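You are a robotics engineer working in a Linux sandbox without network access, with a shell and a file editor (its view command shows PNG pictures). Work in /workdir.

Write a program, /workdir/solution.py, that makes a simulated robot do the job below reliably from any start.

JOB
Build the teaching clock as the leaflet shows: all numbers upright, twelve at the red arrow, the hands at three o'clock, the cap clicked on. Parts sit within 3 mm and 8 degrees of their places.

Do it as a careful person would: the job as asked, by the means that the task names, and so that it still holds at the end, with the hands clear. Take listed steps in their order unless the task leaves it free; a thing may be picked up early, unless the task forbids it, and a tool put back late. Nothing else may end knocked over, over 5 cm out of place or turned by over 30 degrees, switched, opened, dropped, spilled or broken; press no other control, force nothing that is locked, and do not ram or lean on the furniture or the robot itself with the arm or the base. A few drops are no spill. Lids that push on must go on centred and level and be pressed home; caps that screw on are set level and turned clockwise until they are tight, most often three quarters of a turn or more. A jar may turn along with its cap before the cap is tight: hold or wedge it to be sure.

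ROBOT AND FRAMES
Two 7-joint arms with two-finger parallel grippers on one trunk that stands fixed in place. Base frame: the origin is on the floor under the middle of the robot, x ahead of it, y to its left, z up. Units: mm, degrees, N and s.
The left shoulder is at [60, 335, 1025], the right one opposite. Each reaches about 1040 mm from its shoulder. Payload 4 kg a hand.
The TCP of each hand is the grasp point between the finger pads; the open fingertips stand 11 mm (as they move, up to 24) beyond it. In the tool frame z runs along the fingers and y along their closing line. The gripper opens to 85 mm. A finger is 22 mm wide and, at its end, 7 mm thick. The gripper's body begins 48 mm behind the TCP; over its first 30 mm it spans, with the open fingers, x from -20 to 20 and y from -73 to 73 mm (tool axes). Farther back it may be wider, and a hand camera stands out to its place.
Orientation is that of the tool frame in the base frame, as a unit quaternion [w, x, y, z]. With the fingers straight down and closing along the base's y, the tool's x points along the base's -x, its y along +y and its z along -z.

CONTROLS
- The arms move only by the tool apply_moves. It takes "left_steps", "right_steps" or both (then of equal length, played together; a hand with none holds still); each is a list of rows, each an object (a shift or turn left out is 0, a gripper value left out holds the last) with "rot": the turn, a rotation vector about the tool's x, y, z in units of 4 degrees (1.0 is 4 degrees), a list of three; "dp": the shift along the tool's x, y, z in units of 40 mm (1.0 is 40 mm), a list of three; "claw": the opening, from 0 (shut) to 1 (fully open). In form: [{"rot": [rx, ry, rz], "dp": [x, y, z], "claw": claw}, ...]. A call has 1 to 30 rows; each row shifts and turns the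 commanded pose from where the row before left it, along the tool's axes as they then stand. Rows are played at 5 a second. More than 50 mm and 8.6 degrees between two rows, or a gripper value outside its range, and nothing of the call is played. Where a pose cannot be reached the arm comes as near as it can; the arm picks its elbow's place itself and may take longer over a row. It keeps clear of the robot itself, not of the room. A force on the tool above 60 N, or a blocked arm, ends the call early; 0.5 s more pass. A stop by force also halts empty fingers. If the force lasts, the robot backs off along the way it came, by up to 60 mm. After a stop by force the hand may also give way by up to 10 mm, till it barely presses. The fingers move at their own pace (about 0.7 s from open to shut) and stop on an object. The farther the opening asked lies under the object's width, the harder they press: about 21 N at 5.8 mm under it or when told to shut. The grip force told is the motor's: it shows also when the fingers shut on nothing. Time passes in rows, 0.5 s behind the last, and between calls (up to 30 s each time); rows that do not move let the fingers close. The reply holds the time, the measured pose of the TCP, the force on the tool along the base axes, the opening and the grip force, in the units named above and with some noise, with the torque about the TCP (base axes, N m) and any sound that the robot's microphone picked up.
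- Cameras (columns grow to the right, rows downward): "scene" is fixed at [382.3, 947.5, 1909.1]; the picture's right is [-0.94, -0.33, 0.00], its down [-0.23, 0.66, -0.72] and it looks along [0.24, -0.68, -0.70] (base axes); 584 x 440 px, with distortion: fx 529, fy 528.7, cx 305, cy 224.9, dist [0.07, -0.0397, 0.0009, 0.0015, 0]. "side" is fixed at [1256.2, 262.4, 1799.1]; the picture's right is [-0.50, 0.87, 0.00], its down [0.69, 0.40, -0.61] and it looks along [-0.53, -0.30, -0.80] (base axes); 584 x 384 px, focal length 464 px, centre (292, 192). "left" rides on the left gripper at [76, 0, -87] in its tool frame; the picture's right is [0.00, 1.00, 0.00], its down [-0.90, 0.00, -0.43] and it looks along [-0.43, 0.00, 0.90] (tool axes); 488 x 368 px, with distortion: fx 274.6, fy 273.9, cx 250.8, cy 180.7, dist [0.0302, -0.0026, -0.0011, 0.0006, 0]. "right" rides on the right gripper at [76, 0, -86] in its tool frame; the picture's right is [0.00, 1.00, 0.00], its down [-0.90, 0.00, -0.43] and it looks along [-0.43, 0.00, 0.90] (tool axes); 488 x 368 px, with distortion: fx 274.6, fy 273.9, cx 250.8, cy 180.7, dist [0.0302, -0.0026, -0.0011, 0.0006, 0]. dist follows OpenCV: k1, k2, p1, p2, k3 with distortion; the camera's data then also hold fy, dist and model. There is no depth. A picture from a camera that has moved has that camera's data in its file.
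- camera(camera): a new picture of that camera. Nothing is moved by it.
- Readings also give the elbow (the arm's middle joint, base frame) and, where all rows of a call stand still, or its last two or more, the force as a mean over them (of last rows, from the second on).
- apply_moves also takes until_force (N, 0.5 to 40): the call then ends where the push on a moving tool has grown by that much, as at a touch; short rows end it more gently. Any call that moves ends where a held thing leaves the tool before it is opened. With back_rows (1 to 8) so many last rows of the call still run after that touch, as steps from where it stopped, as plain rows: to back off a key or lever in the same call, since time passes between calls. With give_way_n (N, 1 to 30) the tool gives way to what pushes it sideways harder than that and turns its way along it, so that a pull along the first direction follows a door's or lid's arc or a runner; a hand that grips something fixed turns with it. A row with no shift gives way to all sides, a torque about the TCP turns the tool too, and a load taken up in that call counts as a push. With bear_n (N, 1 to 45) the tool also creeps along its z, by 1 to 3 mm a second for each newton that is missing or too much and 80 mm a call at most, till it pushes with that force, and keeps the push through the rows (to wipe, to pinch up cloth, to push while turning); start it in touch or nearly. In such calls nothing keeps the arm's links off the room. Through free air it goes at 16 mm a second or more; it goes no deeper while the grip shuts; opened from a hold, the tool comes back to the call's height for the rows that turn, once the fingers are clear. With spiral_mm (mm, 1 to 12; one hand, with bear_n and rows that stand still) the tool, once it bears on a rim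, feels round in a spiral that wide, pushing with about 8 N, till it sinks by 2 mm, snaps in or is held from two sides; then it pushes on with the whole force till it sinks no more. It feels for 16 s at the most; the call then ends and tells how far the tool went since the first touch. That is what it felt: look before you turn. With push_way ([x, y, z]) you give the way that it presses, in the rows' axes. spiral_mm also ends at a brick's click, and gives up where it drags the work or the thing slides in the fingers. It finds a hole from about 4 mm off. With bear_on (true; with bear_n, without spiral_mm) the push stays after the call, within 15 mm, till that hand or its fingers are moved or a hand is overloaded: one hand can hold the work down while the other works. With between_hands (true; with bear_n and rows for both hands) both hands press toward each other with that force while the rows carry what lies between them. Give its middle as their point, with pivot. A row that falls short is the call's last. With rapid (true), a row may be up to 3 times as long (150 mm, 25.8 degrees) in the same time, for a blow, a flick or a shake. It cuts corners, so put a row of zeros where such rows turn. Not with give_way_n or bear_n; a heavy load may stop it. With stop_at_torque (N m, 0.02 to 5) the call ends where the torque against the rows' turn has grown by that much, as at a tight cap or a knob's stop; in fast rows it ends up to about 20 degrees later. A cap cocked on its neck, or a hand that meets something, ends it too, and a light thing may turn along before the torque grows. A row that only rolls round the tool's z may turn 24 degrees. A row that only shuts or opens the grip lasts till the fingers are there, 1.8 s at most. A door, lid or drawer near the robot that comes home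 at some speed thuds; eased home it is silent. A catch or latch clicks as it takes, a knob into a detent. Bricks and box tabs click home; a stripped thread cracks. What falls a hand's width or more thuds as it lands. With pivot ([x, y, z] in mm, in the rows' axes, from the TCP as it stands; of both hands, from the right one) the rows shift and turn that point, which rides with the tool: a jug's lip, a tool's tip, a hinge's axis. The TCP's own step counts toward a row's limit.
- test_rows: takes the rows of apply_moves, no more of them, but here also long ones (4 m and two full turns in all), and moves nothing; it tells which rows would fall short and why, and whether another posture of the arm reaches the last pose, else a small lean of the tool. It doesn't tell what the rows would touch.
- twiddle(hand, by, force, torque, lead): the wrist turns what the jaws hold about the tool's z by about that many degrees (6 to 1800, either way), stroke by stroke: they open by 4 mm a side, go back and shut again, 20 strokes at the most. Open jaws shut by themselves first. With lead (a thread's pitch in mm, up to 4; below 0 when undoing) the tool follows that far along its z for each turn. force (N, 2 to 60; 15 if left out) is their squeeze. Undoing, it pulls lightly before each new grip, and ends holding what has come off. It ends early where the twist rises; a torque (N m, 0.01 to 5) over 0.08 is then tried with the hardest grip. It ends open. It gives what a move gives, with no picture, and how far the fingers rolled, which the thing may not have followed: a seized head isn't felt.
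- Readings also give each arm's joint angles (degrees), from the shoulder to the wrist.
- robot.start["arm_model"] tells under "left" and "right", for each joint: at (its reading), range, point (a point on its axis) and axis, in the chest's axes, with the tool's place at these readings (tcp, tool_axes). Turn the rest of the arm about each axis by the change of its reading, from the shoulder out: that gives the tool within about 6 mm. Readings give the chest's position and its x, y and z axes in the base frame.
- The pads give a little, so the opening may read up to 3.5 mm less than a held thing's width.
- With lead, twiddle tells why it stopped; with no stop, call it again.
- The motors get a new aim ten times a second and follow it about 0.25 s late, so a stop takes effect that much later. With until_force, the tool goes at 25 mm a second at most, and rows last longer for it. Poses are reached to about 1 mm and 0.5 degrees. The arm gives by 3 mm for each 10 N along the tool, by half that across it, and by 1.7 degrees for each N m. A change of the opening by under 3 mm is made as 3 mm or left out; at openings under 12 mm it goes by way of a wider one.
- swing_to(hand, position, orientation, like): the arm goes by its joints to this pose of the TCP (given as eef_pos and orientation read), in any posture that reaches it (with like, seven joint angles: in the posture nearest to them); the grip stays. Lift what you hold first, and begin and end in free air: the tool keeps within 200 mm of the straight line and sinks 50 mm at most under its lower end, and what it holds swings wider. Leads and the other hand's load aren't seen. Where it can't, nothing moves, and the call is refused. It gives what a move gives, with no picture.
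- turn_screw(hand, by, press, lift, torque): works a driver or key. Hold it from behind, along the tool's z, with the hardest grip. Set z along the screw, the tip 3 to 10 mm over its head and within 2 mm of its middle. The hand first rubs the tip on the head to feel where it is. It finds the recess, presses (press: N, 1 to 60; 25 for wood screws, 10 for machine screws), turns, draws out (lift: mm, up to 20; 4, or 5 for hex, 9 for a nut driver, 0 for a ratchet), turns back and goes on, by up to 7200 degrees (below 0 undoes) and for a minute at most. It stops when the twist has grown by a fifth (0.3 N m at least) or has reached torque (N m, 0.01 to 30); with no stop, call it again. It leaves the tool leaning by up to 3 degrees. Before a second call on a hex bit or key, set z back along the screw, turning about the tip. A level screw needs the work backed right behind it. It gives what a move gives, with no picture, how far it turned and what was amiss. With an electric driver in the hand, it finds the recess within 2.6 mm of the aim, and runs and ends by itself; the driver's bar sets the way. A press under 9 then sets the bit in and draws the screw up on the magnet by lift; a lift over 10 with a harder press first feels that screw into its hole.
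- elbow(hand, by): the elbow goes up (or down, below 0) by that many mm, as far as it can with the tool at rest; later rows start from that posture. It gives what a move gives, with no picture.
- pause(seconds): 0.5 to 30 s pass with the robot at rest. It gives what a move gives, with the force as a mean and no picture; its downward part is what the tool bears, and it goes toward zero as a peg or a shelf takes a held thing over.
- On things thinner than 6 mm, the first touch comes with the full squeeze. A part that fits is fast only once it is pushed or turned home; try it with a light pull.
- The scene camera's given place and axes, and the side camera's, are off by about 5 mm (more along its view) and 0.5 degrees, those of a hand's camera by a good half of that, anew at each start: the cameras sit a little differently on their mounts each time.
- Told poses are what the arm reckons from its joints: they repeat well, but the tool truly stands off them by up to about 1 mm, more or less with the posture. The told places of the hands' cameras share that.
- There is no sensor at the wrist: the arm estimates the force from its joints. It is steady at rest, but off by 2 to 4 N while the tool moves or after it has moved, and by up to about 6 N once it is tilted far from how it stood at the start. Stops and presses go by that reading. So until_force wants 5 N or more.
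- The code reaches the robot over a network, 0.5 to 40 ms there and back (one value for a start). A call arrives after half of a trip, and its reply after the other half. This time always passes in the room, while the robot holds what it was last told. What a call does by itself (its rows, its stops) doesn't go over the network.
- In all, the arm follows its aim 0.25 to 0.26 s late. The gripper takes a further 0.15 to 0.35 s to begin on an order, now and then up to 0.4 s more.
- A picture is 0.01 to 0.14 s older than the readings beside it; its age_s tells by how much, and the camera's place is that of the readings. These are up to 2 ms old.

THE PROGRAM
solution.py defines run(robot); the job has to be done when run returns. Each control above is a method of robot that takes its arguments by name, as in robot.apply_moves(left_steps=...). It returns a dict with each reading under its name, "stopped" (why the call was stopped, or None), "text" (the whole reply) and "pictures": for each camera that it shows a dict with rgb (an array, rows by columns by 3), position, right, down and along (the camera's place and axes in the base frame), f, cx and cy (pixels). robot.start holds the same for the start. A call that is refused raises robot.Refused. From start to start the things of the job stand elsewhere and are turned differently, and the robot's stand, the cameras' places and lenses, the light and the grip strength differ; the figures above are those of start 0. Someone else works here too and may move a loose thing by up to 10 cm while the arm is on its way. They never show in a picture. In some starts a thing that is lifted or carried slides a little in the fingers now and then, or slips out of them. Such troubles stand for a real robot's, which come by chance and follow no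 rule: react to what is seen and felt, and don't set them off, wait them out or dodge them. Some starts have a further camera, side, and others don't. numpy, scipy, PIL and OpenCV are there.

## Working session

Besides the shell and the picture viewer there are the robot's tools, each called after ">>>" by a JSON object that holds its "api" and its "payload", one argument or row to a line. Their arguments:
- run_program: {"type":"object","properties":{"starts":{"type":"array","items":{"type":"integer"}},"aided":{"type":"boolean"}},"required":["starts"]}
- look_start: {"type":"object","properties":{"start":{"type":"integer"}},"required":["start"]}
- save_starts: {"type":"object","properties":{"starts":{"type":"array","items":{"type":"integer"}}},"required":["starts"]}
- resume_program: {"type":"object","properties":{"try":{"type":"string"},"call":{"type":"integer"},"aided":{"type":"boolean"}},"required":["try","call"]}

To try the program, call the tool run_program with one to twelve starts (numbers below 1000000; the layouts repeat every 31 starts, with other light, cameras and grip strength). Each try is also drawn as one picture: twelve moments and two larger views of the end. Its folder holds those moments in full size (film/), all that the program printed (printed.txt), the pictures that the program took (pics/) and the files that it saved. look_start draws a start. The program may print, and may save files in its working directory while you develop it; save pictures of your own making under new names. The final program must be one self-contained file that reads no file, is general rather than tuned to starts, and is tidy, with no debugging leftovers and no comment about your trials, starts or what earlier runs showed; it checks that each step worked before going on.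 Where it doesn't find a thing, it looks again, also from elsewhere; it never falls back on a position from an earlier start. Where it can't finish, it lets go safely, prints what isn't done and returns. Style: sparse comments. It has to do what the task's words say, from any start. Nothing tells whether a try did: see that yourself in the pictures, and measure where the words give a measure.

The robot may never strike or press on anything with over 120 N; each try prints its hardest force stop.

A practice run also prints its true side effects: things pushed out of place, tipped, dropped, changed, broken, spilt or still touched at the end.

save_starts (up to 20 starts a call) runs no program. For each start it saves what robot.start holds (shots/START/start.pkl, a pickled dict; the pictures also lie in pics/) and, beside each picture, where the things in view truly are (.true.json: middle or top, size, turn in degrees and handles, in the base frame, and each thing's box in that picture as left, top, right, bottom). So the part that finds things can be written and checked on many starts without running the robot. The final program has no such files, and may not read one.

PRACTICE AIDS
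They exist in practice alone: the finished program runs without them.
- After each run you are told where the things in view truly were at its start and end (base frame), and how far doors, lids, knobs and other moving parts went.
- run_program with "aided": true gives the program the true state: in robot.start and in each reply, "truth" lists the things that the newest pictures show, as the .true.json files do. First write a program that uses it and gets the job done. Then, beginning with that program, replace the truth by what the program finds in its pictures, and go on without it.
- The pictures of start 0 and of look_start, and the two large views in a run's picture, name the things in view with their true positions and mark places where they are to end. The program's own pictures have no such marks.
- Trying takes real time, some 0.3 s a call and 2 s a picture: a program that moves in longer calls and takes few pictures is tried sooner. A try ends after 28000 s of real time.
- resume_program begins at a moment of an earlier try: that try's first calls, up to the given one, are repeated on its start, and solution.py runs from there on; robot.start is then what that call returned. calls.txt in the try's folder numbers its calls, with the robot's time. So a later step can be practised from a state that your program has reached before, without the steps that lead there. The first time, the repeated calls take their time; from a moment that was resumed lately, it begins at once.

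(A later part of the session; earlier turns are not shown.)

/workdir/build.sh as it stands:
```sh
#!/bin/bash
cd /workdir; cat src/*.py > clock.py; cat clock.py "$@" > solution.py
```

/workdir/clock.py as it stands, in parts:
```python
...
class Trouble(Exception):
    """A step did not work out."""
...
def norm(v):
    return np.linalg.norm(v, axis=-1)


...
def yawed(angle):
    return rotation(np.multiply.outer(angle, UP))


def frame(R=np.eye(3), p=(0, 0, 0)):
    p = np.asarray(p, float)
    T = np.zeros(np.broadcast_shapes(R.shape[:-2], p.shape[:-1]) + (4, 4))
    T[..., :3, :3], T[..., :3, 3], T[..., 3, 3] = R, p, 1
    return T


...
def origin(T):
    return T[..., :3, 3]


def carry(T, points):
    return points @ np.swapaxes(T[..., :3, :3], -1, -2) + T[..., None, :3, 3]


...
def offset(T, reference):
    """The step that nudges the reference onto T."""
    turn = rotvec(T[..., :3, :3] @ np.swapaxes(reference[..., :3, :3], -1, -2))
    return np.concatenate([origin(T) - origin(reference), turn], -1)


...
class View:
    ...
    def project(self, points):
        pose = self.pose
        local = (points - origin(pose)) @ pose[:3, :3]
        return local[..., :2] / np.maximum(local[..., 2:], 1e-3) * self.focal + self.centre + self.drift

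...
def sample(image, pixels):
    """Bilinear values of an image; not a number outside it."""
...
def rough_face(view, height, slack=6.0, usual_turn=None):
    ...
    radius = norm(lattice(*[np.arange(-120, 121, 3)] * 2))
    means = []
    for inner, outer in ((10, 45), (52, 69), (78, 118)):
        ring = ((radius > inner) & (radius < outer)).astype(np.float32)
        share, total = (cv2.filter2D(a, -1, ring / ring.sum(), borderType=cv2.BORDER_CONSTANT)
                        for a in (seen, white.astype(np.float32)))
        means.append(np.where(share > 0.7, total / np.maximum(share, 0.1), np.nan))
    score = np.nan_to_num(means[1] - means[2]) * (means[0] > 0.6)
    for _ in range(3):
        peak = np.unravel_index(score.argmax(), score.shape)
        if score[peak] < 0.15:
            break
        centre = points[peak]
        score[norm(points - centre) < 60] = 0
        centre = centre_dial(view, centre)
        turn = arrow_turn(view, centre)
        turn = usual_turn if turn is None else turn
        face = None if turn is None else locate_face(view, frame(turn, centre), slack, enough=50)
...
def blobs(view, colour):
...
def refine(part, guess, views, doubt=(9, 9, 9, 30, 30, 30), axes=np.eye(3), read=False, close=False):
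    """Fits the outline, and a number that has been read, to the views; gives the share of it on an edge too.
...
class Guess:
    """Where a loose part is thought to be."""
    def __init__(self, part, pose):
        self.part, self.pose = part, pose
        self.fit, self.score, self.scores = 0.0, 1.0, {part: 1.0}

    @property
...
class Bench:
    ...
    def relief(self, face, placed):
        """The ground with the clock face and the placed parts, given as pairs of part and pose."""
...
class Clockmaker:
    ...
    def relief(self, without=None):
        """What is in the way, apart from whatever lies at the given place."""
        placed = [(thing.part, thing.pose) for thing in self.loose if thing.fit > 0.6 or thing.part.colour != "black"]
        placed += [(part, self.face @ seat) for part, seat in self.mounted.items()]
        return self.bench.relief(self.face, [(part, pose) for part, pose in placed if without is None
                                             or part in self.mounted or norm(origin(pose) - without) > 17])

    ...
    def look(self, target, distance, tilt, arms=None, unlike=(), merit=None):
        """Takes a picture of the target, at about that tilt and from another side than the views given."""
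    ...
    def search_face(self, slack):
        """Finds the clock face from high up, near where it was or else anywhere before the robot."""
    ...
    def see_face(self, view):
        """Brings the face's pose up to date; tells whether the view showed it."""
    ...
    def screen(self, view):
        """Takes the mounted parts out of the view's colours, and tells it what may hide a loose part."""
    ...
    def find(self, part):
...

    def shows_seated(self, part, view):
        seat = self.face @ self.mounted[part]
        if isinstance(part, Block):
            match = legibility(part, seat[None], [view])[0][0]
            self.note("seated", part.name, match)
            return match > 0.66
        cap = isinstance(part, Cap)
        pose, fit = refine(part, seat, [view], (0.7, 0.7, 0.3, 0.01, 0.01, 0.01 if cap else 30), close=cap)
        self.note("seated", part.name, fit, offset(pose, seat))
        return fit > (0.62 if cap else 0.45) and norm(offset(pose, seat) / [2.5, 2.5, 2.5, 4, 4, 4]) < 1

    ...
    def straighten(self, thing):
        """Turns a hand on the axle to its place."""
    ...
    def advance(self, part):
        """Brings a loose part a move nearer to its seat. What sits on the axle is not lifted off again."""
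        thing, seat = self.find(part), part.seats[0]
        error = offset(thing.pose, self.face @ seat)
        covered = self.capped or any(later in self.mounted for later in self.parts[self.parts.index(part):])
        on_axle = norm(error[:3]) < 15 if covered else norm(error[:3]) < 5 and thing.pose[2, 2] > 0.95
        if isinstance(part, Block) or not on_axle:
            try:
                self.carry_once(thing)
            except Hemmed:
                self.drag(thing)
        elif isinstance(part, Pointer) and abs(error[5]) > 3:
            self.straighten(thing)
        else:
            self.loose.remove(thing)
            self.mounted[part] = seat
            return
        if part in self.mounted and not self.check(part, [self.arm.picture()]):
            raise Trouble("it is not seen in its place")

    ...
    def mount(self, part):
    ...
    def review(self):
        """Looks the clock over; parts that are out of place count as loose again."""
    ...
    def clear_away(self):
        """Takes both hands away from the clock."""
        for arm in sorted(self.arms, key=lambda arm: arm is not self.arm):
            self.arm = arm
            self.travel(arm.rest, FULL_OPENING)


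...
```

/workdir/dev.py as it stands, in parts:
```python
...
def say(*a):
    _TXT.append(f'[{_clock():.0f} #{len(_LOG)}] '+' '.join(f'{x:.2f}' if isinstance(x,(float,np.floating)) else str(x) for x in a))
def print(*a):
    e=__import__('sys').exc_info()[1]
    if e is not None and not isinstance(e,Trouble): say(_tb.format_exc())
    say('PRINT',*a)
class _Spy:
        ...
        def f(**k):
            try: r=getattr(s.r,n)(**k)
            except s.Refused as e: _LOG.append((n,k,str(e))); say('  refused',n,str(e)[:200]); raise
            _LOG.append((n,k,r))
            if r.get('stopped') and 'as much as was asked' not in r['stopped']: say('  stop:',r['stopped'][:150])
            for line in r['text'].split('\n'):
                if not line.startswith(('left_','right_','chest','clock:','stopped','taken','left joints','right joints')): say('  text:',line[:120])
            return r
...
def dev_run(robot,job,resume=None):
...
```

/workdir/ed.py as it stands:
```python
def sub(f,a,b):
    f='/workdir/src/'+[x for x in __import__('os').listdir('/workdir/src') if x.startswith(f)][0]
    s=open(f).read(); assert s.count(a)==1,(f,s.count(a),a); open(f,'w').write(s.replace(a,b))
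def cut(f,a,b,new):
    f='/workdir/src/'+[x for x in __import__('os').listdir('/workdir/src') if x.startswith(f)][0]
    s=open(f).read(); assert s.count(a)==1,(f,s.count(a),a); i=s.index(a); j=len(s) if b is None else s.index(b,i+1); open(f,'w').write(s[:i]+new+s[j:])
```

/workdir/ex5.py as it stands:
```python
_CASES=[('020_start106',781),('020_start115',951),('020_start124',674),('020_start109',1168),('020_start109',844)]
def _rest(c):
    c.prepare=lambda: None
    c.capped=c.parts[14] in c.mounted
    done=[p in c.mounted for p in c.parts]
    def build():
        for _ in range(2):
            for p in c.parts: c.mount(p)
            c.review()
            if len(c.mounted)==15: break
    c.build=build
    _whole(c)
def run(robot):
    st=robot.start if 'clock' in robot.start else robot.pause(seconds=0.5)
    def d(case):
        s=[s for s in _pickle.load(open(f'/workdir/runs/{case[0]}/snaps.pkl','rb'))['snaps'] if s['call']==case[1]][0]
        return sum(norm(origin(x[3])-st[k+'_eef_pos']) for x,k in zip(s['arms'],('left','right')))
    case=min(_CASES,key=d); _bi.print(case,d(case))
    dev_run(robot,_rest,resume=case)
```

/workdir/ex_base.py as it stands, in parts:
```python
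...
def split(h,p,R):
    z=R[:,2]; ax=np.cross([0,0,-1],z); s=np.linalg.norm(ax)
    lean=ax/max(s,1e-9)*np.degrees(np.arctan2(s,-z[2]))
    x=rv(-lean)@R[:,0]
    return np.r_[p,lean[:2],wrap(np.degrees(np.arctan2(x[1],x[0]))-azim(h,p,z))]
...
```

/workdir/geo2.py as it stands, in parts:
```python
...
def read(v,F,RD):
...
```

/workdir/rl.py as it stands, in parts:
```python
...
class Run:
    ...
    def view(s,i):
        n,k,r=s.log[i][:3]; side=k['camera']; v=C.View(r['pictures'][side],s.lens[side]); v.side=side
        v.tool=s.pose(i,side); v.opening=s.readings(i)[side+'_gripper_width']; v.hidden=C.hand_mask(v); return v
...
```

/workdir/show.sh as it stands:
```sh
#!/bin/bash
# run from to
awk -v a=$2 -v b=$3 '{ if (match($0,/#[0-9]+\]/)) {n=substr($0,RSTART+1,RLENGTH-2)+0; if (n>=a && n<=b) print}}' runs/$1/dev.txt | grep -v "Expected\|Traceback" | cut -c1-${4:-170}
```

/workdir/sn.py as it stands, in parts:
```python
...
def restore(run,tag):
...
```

>>> {"api": "resume_program", "payload": {
  "try": "020_start106",
  "call": 781
}}

```text
start 106: the program ran to its end; ended at 1122 s after 53 calls; force stops 0; side effects: none; picture: runs/021_start106/film.png
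truly, at the start (base frame, mm): teaching clock face middle [635.0, 0.0, 878.0], turned -90.0 degrees; number seven block middle [561.0, 418.0, 872.0], turned 26.0 degrees; number two block middle [536.0, 155.0, 860.0], turned 99.0 degrees; number twelve block middle [606.0, 364.0, 872.0], turned 67.0 degrees; number nine block middle [686.0, 256.0, 872.0], turned 132.0 degrees; number four block middle [585.0, 231.0, 872.0], turned 113.0 degrees; number five block middle [563.0, 287.0, 872.0], turned 112.0 degrees; number one block middle [523.0, -226.0, 872.0], turned 5.0 degrees; number ten block middle [528.0, -163.0, 872.0], turned -80.0 degrees; number six block middle [484.0, -354.0, 863.0], turned -108.0 degrees; number eleven block middle [638.0, -349.0, 872.0], turned 159.0 degrees; number three block middle [588.0, -129.0, 863.0], turned 110.0 degrees; number eight block middle [555.0, -276.0, 872.0], turned 21.0 degrees; hour hand middle [747.0, 309.0, 865.0], turned -120.0 degrees; minute hand middle [714.0, -183.0, 865.0], turned 97.0 degrees; axle cap middle [728.0, -390.0, 867.0], turned -154.0 degrees
truly, at the end (base frame, mm): teaching clock face middle [635.0, 1.0, 878.0], turned -90.0 degrees; number seven block middle [553.0, 48.0, 874.0], turned -90.0 degrees; number two block middle [682.0, -80.0, 874.0], turned -90.0 degrees; number twelve block middle [729.0, 1.0, 874.0], turned -90.0 degrees; number nine block middle [634.0, 95.0, 874.0], turned -90.0 degrees; number four block middle [588.0, -81.0, 874.0], turned -90.0 degrees; number five block middle [554.0, -46.0, 874.0], turned -90.0 degrees; number one block middle [716.0, -46.0, 874.0], turned -90.0 degrees; number ten block middle [682.0, 82.0, 874.0], turned -90.0 degrees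; number six block middle [540.0, 0.0, 874.0], turned -90.0 degrees; number eleven block middle [716.0, 48.0, 874.0], turned -90.0 degrees; number three block middle [635.0, -94.0, 874.0], turned -90.0 degrees; number eight block middle [588.0, 82.0, 874.0], turned -89.0 degrees; hour hand middle [635.0, -11.0, 877.0], turned -180.0 degrees; minute hand middle [658.0, 1.0, 889.0], turned -90.0 degrees; axle cap middle [635.0, 1.0, 904.0], turned -56.0 degrees
('020_start106', 781) 1.7397812497894365
missing [] capped True retries 0
```

```bash
cd /workdir; ./show.sh 021_start106 0 100 170 | grep -v "seated block"
```

```text
[1054 #0] ===== minute hand (resume call 0)
[1066 #6] inspect None ('blue', array([658.4,   0.1, 888.9]))
[1092 #30] stock minute hand 0.83 [636.  -0. 891.]
[1100 #34] inspect minute hand 0.87 0.87 True 0 [635.    1.5 889. ] tilt 0 ('blue', array([658.8,   3.8, 890.6]))
[1100 #34] PLAN minute hand right w10 tilt 0 lean 10->10 cost 0.0 tip [ 0.  52.5 -8.1] FINAL
[1104 #36] hover 0.80 [-0.1 -1.4  0.  -0.  -0.  -0.2]
[1114 #47] seated minute hand 0.73 [-1.   0.6  0.2 -0.  -0.  -0. ]
[1114 #47] ----- review
[1115 #49] face True [-0.9  1.  -0.2]
[1117 #51] face True [-0.5  1.6  0.2]
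[1117 #51] seated hour hand 0.52 [ 0.5 -1.4 -0.  -0.  -0.  -0.5]
[1117 #51] seated cap 0.74 [ 0.5 -1.3 -0.1 -0.  -0.  -0. ]
[1117 #51] seated minute hand 0.72 [ 0.5 -1.6 -0.1 -0.  -0.  -0.2]
[1122 #53] RESULT missing [] capped True retries 0
[1122 #53] ===== end (resume call 53)
[1122 #53] END real 71
```

>>> {"api": "resume_program", "payload": {
  "try": "020_start115",
  "call": 951
}}

```text
start 115: the program ran to its end; ended at 1722 s after 126 calls; force stops 0; side effects: none; picture: runs/022_start115/film.png
truly, at the start (base frame, mm): teaching clock face middle [635.0, 50.0, 878.0], turned -90.0 degrees; number seven block middle [546.0, 233.0, 872.0], turned 143.0 degrees; number two block middle [692.0, 308.0, 872.0], turned 78.0 degrees; number twelve block middle [670.0, 497.0, 863.0], turned 172.0 degrees; number nine block middle [583.0, 418.0, 872.0], turned -33.0 degrees; number four block middle [711.0, 239.0, 872.0], turned 153.0 degrees; number five block middle [664.0, 398.0, 872.0], turned 70.0 degrees; number one block middle [560.0, -353.0, 872.0], turned -156.0 degrees; number ten block middle [666.0, -174.0, 872.0], turned -131.0 degrees; number six block middle [535.0, -216.0, 872.0], turned 152.0 degrees; number eleven block middle [626.0, -120.0, 872.0], turned 121.0 degrees; number three block middle [631.0, -282.0, 872.0], turned -52.0 degrees; number eight block middle [613.0, -338.0, 872.0], turned 141.0 degrees; hour hand middle [728.0, 475.0, 863.0], turned 139.0 degrees; minute hand middle [749.0, -185.0, 865.0], turned -35.0 degrees; axle cap middle [718.0, -350.0, 867.0], turned 174.0 degrees
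truly, at the end (base frame, mm): teaching clock face middle [635.0, 50.0, 878.0], turned -90.0 degrees; number seven block middle [554.0, 97.0, 874.0], turned -90.0 degrees; number two block middle [682.0, -31.0, 874.0], turned -90.0 degrees; number twelve block middle [729.0, 50.0, 874.0], turned -90.0 degrees; number nine block middle [634.0, 145.0, 874.0], turned -90.0 degrees; number four block middle [588.0, -32.0, 874.0], turned -90.0 degrees; number five block middle [553.0, 3.0, 874.0], turned -90.0 degrees; number one block middle [716.0, 4.0, 874.0], turned -90.0 degrees; number ten block middle [682.0, 132.0, 874.0], turned -90.0 degrees; number six block middle [540.0, 50.0, 874.0], turned -90.0 degrees; number eleven block middle [717.0, 98.0, 874.0], turned -90.0 degrees; number three block middle [635.0, -44.0, 874.0], turned -89.0 degrees; number eight block middle [587.0, 131.0, 874.0], turned -90.0 degrees; hour hand middle [636.0, 39.0, 877.0], turned -177.0 degrees; minute hand middle [658.0, 50.0, 889.0], turned -92.0 degrees; axle cap middle [635.0, 50.0, 904.0], turned -149.0 degrees
('020_start115', 951) 2.8307315119686463
missing [] capped True retries 0
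```

```bash
cd /workdir; ls runs | tail -4; ./show.sh 022_start115 0 130 170 | grep -v "seated block\|face True"
```

```text
020_start118
020_start124
021_start106
022_start115
[1469 #0] ===== cap (resume call 0)
[1490 #10] inspect cap 0.78 1.01 True 0 [585.6   2.2 880.3] tilt 90 ('black', array([585.4,   2.4, 879.7]))
[1526 #24] inspect cap 0.98 1.25 True 0 [598.2  11.8 878.6] tilt 180 ('black', array([595.1,   7.7, 880.3]))
[1526 #24] PLAN cap right w20 tilt 180 lean 0->0 cost 18.1 tip [ 0.  -0.   2.5] rest
[1551 #27] hover 0.89 [ 0.4 -1.9  0.  -0.   0.  -0. ]
[1562 #37] held 0.79 [-0.1  0.4  0.2  0.  -0.   0. ] open 19.60
[1572 #45] inspect cap 1.02 1.29 True 0 [ 666.4 -241.4  866.5] tilt 180 ('black', array([ 665.3, -241.7,  866.3]))
[1572 #45] PLAN cap left w20 tilt 180 lean 60->30 cost 14.8 tip [-0.   2.2 -4.8] rest
[1596 #48] hover 0.16 [ 0.2  2.1 -0.   0.   0.  -0. ]
[1596 #48] hover2 0.89 [-0.2  0.7  0.   0.  -0.   0. ]
[1610 #58] held 0.98 [ 0.1 -0.2  0.2 -0.   0.  -0. ] open 19.20
[1620 #65] inspect cap 1.01 1.21 True 0 [623.6 336.4 868.6] tilt 90 ('black', array([623.5, 337.3, 868.3]))
[1620 #65] PLAN cap left w20 tilt 90 lean 30->30 cost 6.3 tip [ 0.  0. -3.] rest
[1639 #67] hover 0.95 [-0.1 -0.  -0.   0.  -0.   0. ]
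[1652 #77] held 0.94 [-0.3 -0.3  0.6  0.   0.1  0. ] open 20.00
[1662 #84] inspect cap 1.03 1.03 False 1 [ 656.7 -239.8  867. ] tilt 0 ('black', array([ 664.7, -242.6,  869.8]))
[1662 #84] PLAN cap right w20 tilt 0 lean 10->10 cost 0.7 tip [-0.   0.9 -3.4] FINAL
[1673 #87] hover 0.91 [ 0.2 -1.8 -0.   0.   0.   0. ]
[1683 #94] held 0.81 [-0.1  0.4  0.2  0.  -0.1  0. ] open 20.00
[1684 #96] held 0.86 [-0.1  0.3  0.2 -0.1 -0.1 -0. ] open 20.00
[1684 #96] near face [ 0.2 -0.3 -1.8  0.   0.   0.1]
[1686 #98] insert cap [ 0.2  0.   0.1  0.1 -0.2  0. ]
[1688 #101] seated cap 0.80 [ 0.3  0.2 -0.1  0.   0.   0. ]
[1695 #104] seated cap 0.88 [-0.4  0.4 -0.  -0.  -0.   0. ]
[1704 #113] press [635.9  50.2 936.6]
[1706 #114] press 15 [636.   49.9 936.3] [-3.5, 1.5, 15.0] False
[1706 #115]   text: heard: snap
[1707 #115] press 25 [635.7  50.1 935.1] [-6.8, 2.4, 24.2] True
[1709 #116] pressed [635.9  50.  935.3]
[1710 #118] ----- review
[1714 #123] seated hour hand 0.59 [ 0.4 -0.4  0.  -0.  -0.   3.1]
[1714 #123] seated minute hand 0.82 [ 0.1  0.1 -0.   0.  -0.  -1.5]
[1714 #123] seated cap 0.67 [ 0.5 -0.1 -0.  -0.  -0.  -0. ]
[1722 #126] RESULT missing [] capped True retries 0
[1722 #126] ===== end (resume call 126)
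[1722 #126] END real 294
```

```bash
cd /workdir; cat > t56.py <<'E'
from sn import *
from rl import Run
import cv2
c=restore('020_start106',781) if 0 else restore('021_start106','minute hand')
R=Run('021_start106'); out=[]
for i in [i for i in range(6) if R.log[i][0]=='camera']:
    v=c.screen(R.view(i)); bl=C.blobs(v,'blue'); print(i,[(round(b.area),b.spot.round()) for b in bl])
    im=v.rgb.clip(0,255).astype(np.uint8).copy(); im[v.masks['blue']]=(0,255,255); out.append(im)
cv2.imwrite('tmp/a.png',np.hstack(out)[...,::-1])
E
python3 t56.py
```

```text
1 [(406, array([685.,  12., 870.])), (540, array([634.,   2., 870.]))]
3 [(1431, array([648.,  -7., 870.]))]
5 [(1579, array([650.,  10., 870.]))]
```

View /workdir/tmp/a.png

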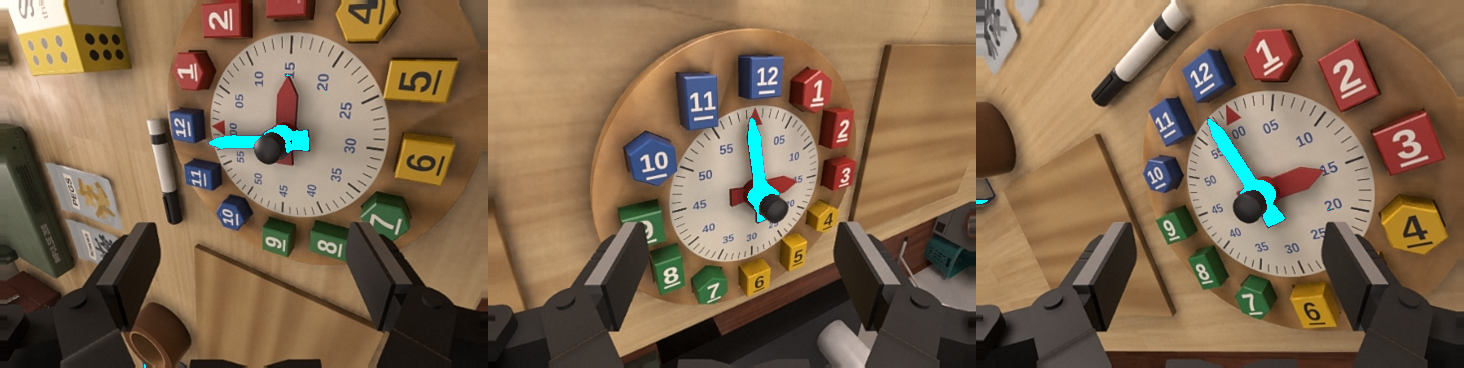

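```bash
cd /workdir; cat > tmp/e4.py <<'E'
from ed import *
sub('e_','''        self.fit, self.score, self.scores = 0.0, 1.0, {part: 1.0}
''','''        self.fit, self.score, self.scores, self.read = 0.0, 1.0, {part: 1.0}, False
''')
sub('i_','''    def shows_seated(self, part, view):''','''    def find_on_axle(self, hand):
        """Finds the angle of a hand that other parts hold on the axle."""
        view = self.screen(self.look(origin(self.face), 230, 12))
        if not self.see_face(view):
            self.search_face(slack=0.3)
            raise Trouble("the clock face has moved")
        poses = self.face @ frame(yawed(np.arange(0, 360, 2))) @ hand.seats[0]
        shown = sample(view.masks[hand.colour].astype(np.float32), view.project(carry(poses, hand.points)))
        pose = refine(hand, poses[np.nansum(shown, 1).argmax()], [view], (0.7, 0.7, 0.3, 0.01, 0.01, 30))[0]
        thing = Guess(hand, pose)
        self.loose = [other for other in self.loose if other.part is not hand] + [thing]
        return thing

    def shows_seated(self, part, view):''')
cut('i_','        thing, seat = self.find(part), part.seats[0]','        if isinstance(part, Block) or','''        covered = self.capped or any(later in self.mounted for later in self.parts[self.parts.index(part):])
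        thing = self.find_on_axle(part) if covered and isinstance(part, Pointer) else self.find(part)
        error = offset(thing.pose, self.face @ part.seats[0])
        on_axle = norm(error[:3]) < 15 if covered else norm(error[:3]) < 5 and thing.pose[2, 2] > 0.95
''')
sub('i_','''            self.mounted[part] = seat
''','''            self.mounted[part] = part.seats[0]
''')
E
python3 tmp/e4.py; cat > ex6.py <<'E'
def _job(c):
    c.capped=True
    for k,a in ((12,12),(13,-25),(12,-35),(13,6),(12,-6)):
        p=c.parts[k]; seat=c.mounted.pop(p); seats=p.seats
        t=c.find_on_axle(p); p.lever.seats=frame(yawed(a))@seats
        try: c.straighten(t)
        except Trouble as e: say('KNOCK failed',e)
        p.lever.seats=seats; c.mounted[p]=seat
        say('KNOCKED',p.name,a)
        c.review()
        for q in c.parts: c.mount(q)
    c.review(); c.clear_away()
def run(robot): dev_run(robot,_job,resume=('020_start114','end'))
E
./build.sh dev.py ex6.py; python3 -c "import solution"; grep "===== end" runs/020_start114/dev.txt; grep "teaching clock face" -o runs/020_start114/*.txt | head -1; python3 -c "
from sn import *
print(restore('020_start114','end').face[:3,3])"
```

```text
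[971 #688] ===== end (resume call 688)
[583.3 167.8 868.7]
```

>>> {"api": "resume_program", "payload": {
  "try": "020_start114",
  "call": 688
}}

```text
start 114: the program ran to its end; ended at 1192 s after 207 calls; force stops 0; side effects: none; picture: runs/023_start114/film.png
truly, at the start (base frame, mm): teaching clock face middle [635.0, 150.0, 878.0], turned -90.0 degrees; number seven block middle [488.0, 390.0, 864.0], turned -165.0 degrees; number two block middle [640.0, 358.0, 872.0], turned -94.0 degrees; number twelve block middle [531.0, 553.0, 872.0], turned 173.0 degrees; number nine block middle [688.0, 466.0, 872.0], turned 77.0 degrees; number four block middle [732.0, 526.0, 872.0], turned -57.0 degrees; number five block middle [534.0, 503.0, 872.0], turned -31.0 degrees; number one block middle [710.0, -263.0, 872.0], turned -147.0 degrees; number ten block middle [596.0, -122.0, 872.0], turned -67.0 degrees; number six block middle [578.0, -243.0, 872.0], turned -121.0 degrees; number eleven block middle [537.0, 0.0, 869.0], turned -141.0 degrees; number three block middle [529.0, -223.0, 872.0], turned 30.0 degrees; number eight block middle [607.0, -53.0, 872.0], turned -41.0 degrees; hour hand middle [758.0, 396.0, 861.0], turned -8.0 degrees; minute hand middle [763.0, -102.0, 865.0], turned -99.0 degrees; axle cap middle [720.0, -188.0, 867.0], turned -173.0 degrees
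truly, at the end (base frame, mm): teaching clock face middle [584.0, 168.0, 878.0], turned -91.0 degrees; number seven block middle [503.0, 217.0, 874.0], turned -91.0 degrees; number two block middle [629.0, 86.0, 874.0], turned -90.0 degrees; number twelve block middle [678.0, 167.0, 874.0], turned -90.0 degrees; number nine block middle [585.0, 262.0, 874.0], turned -90.0 degrees; number four block middle [536.0, 87.0, 874.0], turned -91.0 degrees; number five block middle [501.0, 122.0, 874.0], turned -91.0 degrees; number one block middle [664.0, 120.0, 874.0], turned -91.0 degrees; number ten block middle [632.0, 249.0, 874.0], turned -90.0 degrees; number six block middle [489.0, 169.0, 874.0], turned -90.0 degrees; number eleven block middle [666.0, 214.0, 874.0], turned -89.0 degrees; number three block middle [582.0, 74.0, 874.0], turned -91.0 degrees; number eight block middle [537.0, 250.0, 874.0], turned -90.0 degrees; hour hand middle [583.0, 157.0, 877.0], turned 179.0 degrees; minute hand middle [607.0, 168.0, 889.0], turned -91.0 degrees; axle cap middle [584.0, 168.0, 904.0], turned -144.0 degrees
```

```bash
cd /workdir; ./show.sh 023_start114 0 230 150 | grep -v "seated block\|face True\|seated cap\|review" | awk '!(/seated/ && p==$3 $4){print} {p=(/seated/)?$3 $4:""}' | cut -c1-120
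```

```text
[976 #2] PLAN hour hand left w16 tilt 0 lean 0->0 cost 0.0 tip [ 0.  29.  -5.5] FINAL
[984 #6] hover 0.53 [-0.5 -0.5  0.   0.   0.  -0. ]
[984 #6] hover2 0.55 [-0.5 -0.5  0.  -0.   0.  -0. ]
[994 #13] KNOCKED hour hand 12
[998 #18] seated minute hand 0.72 [-0.1  1.   0.1  0.  -0.   6.8]
[1006 #26] PRINT The minute hand is no longer in its place.
[1006 #26] seated hour hand 0.41 [ 0.1 -0.6  0.  -0.   0.  11.6]
[1012 #32] PRINT The hour hand is no longer in its place.
[1012 #32] ===== hour hand (resume call 32)
[1014 #34] PLAN hour hand left w16 tilt 0 lean 0->0 cost 0.0 tip [ 0.  29.  -5.5] FINAL
[1017 #36] hover 0.50 [ 0.2 -0.6  0.   0.  -0.  -0. ]
[1017 #36] hover2 0.62 [ 0.1 -0.5  0.   0.  -0.  -0. ]
[1028 #46] seated hour hand 0.38 [ 0.3 -1.1 -0.   0.  -0.   0.6]
[1031 #49] ===== minute hand (resume call 49)
[1033 #52] PLAN minute hand left w10 tilt 0 lean 0->0 cost 0.0 tip [  0.   52.5 -10. ] FINAL
[1037 #55] hover 0.83 [-1.1 -0.6  0.  -0.   0.   0. ]
[1049 #69] seated minute hand 0.72 [-0.4 -0.7  0.1  0.   0.   0.2]
[1051 #71] PLAN minute hand left w10 tilt 0 lean 0->0 cost 0.0 tip [  0.   52.5 -10. ] FINAL
[1052 #73] hover 0.82 [-0.5 -0.1  0.   0.   0.   0.1]
[1064 #83] KNOCKED minute hand -25
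[1068 #87] seated hour hand 0.51 [-0.7 -0.2  0.1 -0.   0.   0.3]
[1068 #87] seated minute hand 0.79 [ -0.1   0.6   0.1  -0.    0.  -25.1]
[1073 #93] PRINT The minute hand is no longer in its place.
[1073 #93] ===== minute hand (resume call 93)
[1074 #95] PLAN minute hand left w10 tilt 0 lean 0->0 cost 0.0 tip [  0.   52.5 -10. ] FINAL
[1076 #97] hover 0.78 [-0.3  0.6  0.  -0.   0.   0. ]
[1085 #104] seated minute hand 0.74 [-0.2  0.3  0.1  0.   0.   0.2]
[1088 #106] KNOCK failed its blade is not free
[1088 #106] KNOCKED hour hand -35
[1091 #110] seated minute hand 0.69 [ 0.2  0.5  0.   0.  -0.   0.2]
[1091 #110] seated hour hand 0.52 [-0.2 -0.1  0.  -0.  -0.   0.5]
[1092 #112] PLAN minute hand left w10 tilt 0 lean 0->0 cost 0.0 tip [  0.   52.5 -10. ] FINAL
[1095 #114] hover 0.82 [-0.8 -0.3  0.  -0.  -0.  -0.1]
[1105 #124] KNOCKED minute hand 6
[1108 #128] seated hour hand 0.49 [-0.5 -0.4  0.1 -0.   0.   0.6]
[1108 #128] seated minute hand 0.78 [ 0.2 -0.5  0.  -0.   0.   7. ]
[1116 #134] PRINT The minute hand is no longer in its place.
[1116 #134] ===== minute hand (resume call 134)
[1118 #136] PLAN minute hand left w10 tilt 0 lean 0->0 cost 0.0 tip [  0.   52.5 -10. ] FINAL
[1121 #138] hover 0.82 [-0.5 -0.   0.  -0.   0.  -0.1]
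[1131 #149] seated minute hand 0.74 [ 0.4  0.1 -0.   0.   0.   0.3]
[1133 #151] PLAN hour hand left w16 tilt 0 lean 0->0 cost 0.0 tip [ 0.  29.  -5.5] FINAL
[1136 #153] hover 0.52 [-1.9 -0.8  0.  -0.   0.  -0. ]
[1136 #153] hover2 0.52 [-1.6 -0.4  0.  -0.   0.  -0.1]
[1148 #163] KNOCKED hour hand -6
[1151 #167] seated minute hand 0.67 [ 0.6  0.3  0.   0.  -0.  -5.5]
[1156 #173] PRINT The minute hand is no longer in its place.
[1156 #173] seated hour hand 0.49 [-0.5 -0.3  0.  -0.   0.  -6.5]
[1163 #179] PRINT The hour hand is no longer in its place.
[1163 #179] ===== hour hand (resume call 179)
[1165 #181] PLAN hour hand left w16 tilt 0 lean 0->0 cost 0.0 tip [ 0.  29.  -5.5] FINAL
[1168 #183] hover 0.47 [-0.6 -0.8  0.   0.   0.  -0. ]
[1168 #183] hover2 0.59 [-0.4 -0.6  0.   0.   0.  -0.1]
[1179 #195] seated hour hand 0.38 [-0.4 -1.  -0.   0.   0.  -0.6]
[1183 #199] ===== minute hand (resume call 199)
[1188 #205] seated hour hand 0.46 [-0.1 -0.   0.  -0.   0.   0.4]
[1188 #205] seated minute hand 0.66 [-0.1  0.3  0.   0.  -0.  -0. ]
[1192 #207] ===== end (resume call 207)
[1192 #207] END real 272
```

```bash
cd /workdir; cat src/b_view.py; grep -h "seated hour hand" runs/018*/dev.txt | awk '{print $6}' | sort -n | tr '\n' ' '
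```

```text
# ---------------------------------------------------------------- pictures

class Lens:
    """A camera's calibration: the error of its told pose, in its own frame."""

    def __init__(self):
        self.error = np.eye(4)


class View:
    """A picture with its distortion taken out.

    Heights are those of what may hide a part, and taken tells by colour which pixels show mounted parts.
    """

    def __init__(self, picture, lens):
        self.lens = lens
        self.focal, self.centre = picture["f"], np.array([picture["cx"], picture["cy"]])
        self.size = picture["rgb"].shape[1::-1]
        ideal = np.array([[self.focal, 0, picture["cx"]], [0, self.focal, picture["cy"]], [0, 0, 1]])
        real = ideal.copy()
        real[1, 1] = picture.get("fy", self.focal)
        distortion = np.array(picture.get("dist", np.zeros(5)), float)
        maps = cv2.initUndistortRectifyMap(real, distortion, None, ideal, self.size, cv2.CV_32FC1)
        self.rgb = cv2.remap(picture["rgb"].astype(np.float32), *maps, cv2.INTER_CUBIC,
                             borderMode=cv2.BORDER_REPLICATE).clip(1, 255)
        axes = np.column_stack([picture[k] for k in ("right", "down", "along")])
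        self.told = frame(Rotation.from_matrix(axes).as_matrix(), picture["position"])
        self.masks = colour_masks(self.rgb)
        self.drift, self.heights, self.taken = np.zeros(2), None, {}

    @property
    def pose(self):
        return self.told @ self.lens.error

    @property
    def eye(self):
        return origin(self.pose)

    def project(self, points):
        pose = self.pose
        local = (points - origin(pose)) @ pose[:3, :3]
        return local[..., :2] / np.maximum(local[..., 2:], 1e-3) * self.focal + self.centre + self.drift

    def rays(self, pixels):
        flat = (np.asarray(pixels, float) - self.centre) / self.focal
        return np.concatenate([flat, np.ones_like(flat[..., :1])], -1)

    def ground(self, pixels, height):
        """Where the pixels' rays meet a level plane."""
        rays = self.rays(pixels) @ self.pose[:3, :3].T
        return self.eye + rays * ((height - self.eye[2]) / np.minimum(rays[..., 2:], -1e-3))

    def colours(self, points):
        return sample(self.rgb, self.project(points))

    def cover(self, bodies, margin):
        """The pixels on which convex bodies fall, or within the margin of them."""
        mask = np.zeros(self.rgb.shape[:2], np.uint8)
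        for body in bodies:
            cv2.fillConvexPoly(mask, cv2.convexHull(self.project(body).clip(-2000, 2000).round().astype(np.int32)), 1)
        return cv2.dilate(mask, cv2.getStructuringElement(cv2.MORPH_ELLIPSE, (2 * margin + 1,) * 2)) > 0

    def obscured(self, points):
        if self.heights is None:
            return np.zeros(points.shape[:-1], bool)
        sight = points[..., None, :] + unit(self.eye - points)[..., None, :] * np.arange(4, 50, 4)[:, None]
        return above(self.heights, sight).min(-1) < -1.5


def sample(image, pixels):
    """Bilinear values of an image; not a number outside it."""
    flat = np.clip(pixels, -9, 9999).reshape(-1, 2).astype(np.float32)
    padded = np.zeros((-(-max(len(flat), 1) // 1024) * 1024, 2), np.float32)
    padded[:len(flat)] = flat
    values = cv2.remap(image, padded.reshape(-1, 1024, 2), None, cv2.INTER_LINEAR, borderValue=(np.nan,) * 4)
    return values.reshape(len(padded), -1)[:len(flat)].reshape(pixels.shape[:-1] + image.shape[2:])


0.52 0.57 0.58 0.59 0.59 0.60 0.60 0.60 0.61 0.61 0.61 0.61 0.62 0.62 0.62 0.62 0.62 0.63 0.64 0.64 0.64 0.66 0.66 0.66 0.77 0.78 0.81 0.83 0.83 0.85 0.85 0.86 0.92 0.93 0.94 0.94 
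```

```bash
cd /workdir; cat > t57.py <<'E'
from sn import *
from rl import Run
from copy import copy
import re,glob
for run in ['023_start114']+[f.split('/')[1] for f in sorted(glob.glob('runs/018*/dev.txt'))][:6]:
    c=restore(run,'end'); R=Run(run); L=open(f'runs/{run}/dev.txt').read().split('\n')
    calls=sorted({int(re.search(r'#(\d+)',l)[1]) for l in L if 'face True' in l})[-2:]
    for n in calls:
        v=R.view(n-1); c.see_face(v); out=[]
        for name in ('hour hand','minute hand','cap'):
            p=c.P[name]; seat=c.face@c.mounted[p]; cap=name=='cap'
            w=copy(v); w.heights=c.bench.relief(c.face,[(o,c.face@s) for o,s in c.mounted.items() if o is not p]).exact
            d=(0.7,0.7,0.3,0.01,0.01,0.01 if cap else 30)
            out+=[C.refine(p,seat,[x],d,close=cap)[1] for x in (v,w)]
            if not cap: out+=[C.refine(p,c.face@C.frame(C.yawed(45))@c.mounted[p],[w],d)[1]]
        print(run,np.round(out,2).tolist())
E
python3 t57.py
```

```text
023_start114 [0.44, 0.56, 0.57, 0.66, 0.71, 0.7, 0.8, 0.8]
023_start114 [0.45, 0.58, 0.17, 0.77, 0.83, 0.83, 0.7, 0.7]
018_start101 [0.61, 0.72, 0.72, 0.78, 0.8, 0.69, 0.61, 0.61]
018_start101 [0.52, 0.65, 0.65, 0.73, 0.76, 0.76, 0.87, 0.87]
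018_start102 [0.43, 0.56, 0.17, 0.8, 0.86, 0.86, 0.56, 0.56]
018_start102 [0.54, 0.66, 0.66, 0.71, 0.74, 0.74, 0.8, 0.8]
018_start110 [0.56, 0.67, 0.67, 0.75, 0.76, 0.71, 0.64, 0.64]
018_start110 [0.46, 0.59, 0.6, 0.75, 0.78, 0.78, 0.72, 0.72]
018_start111 [0.56, 0.68, 0.68, 0.71, 0.75, 0.73, 0.79, 0.79]
018_start111 [0.51, 0.64, 0.64, 0.68, 0.72, 0.72, 0.75, 0.75]
018_start112 [0.55, 0.65, 0.65, 0.75, 0.77, 0.78, 0.59, 0.59]
018_start112 [0.43, 0.57, 0.56, 0.74, 0.79, 0.79, 0.77, 0.77]
018_start113 [0.62, 0.73, 0.72, 0.74, 0.76, 0.76, 0.57, 0.57]
018_start113 [0.57, 0.7, 0.69, 0.79, 0.84, 0.84, 0.75, 0.75]
```

```bash
cd /workdir; cat > tmp/e5.py <<'E'
from ed import *
sub('i_','''        cap = isinstance(part, Cap)
        pose, fit''','''        cap, view = isinstance(part, Cap), copy(view)
        others = [(other, self.face @ at) for other, at in self.mounted.items() if other is not part]
        view.heights = self.bench.relief(self.face, others).exact
        pose, fit''')
sub('i_','''            for _ in range(3):
                for part in due:''','''            for _ in range(4):
                for part in due:''')
E
python3 tmp/e5.py; ./build.sh dev.py ex4.py; python3 -c "import solution"
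```

```text
(no output)
```

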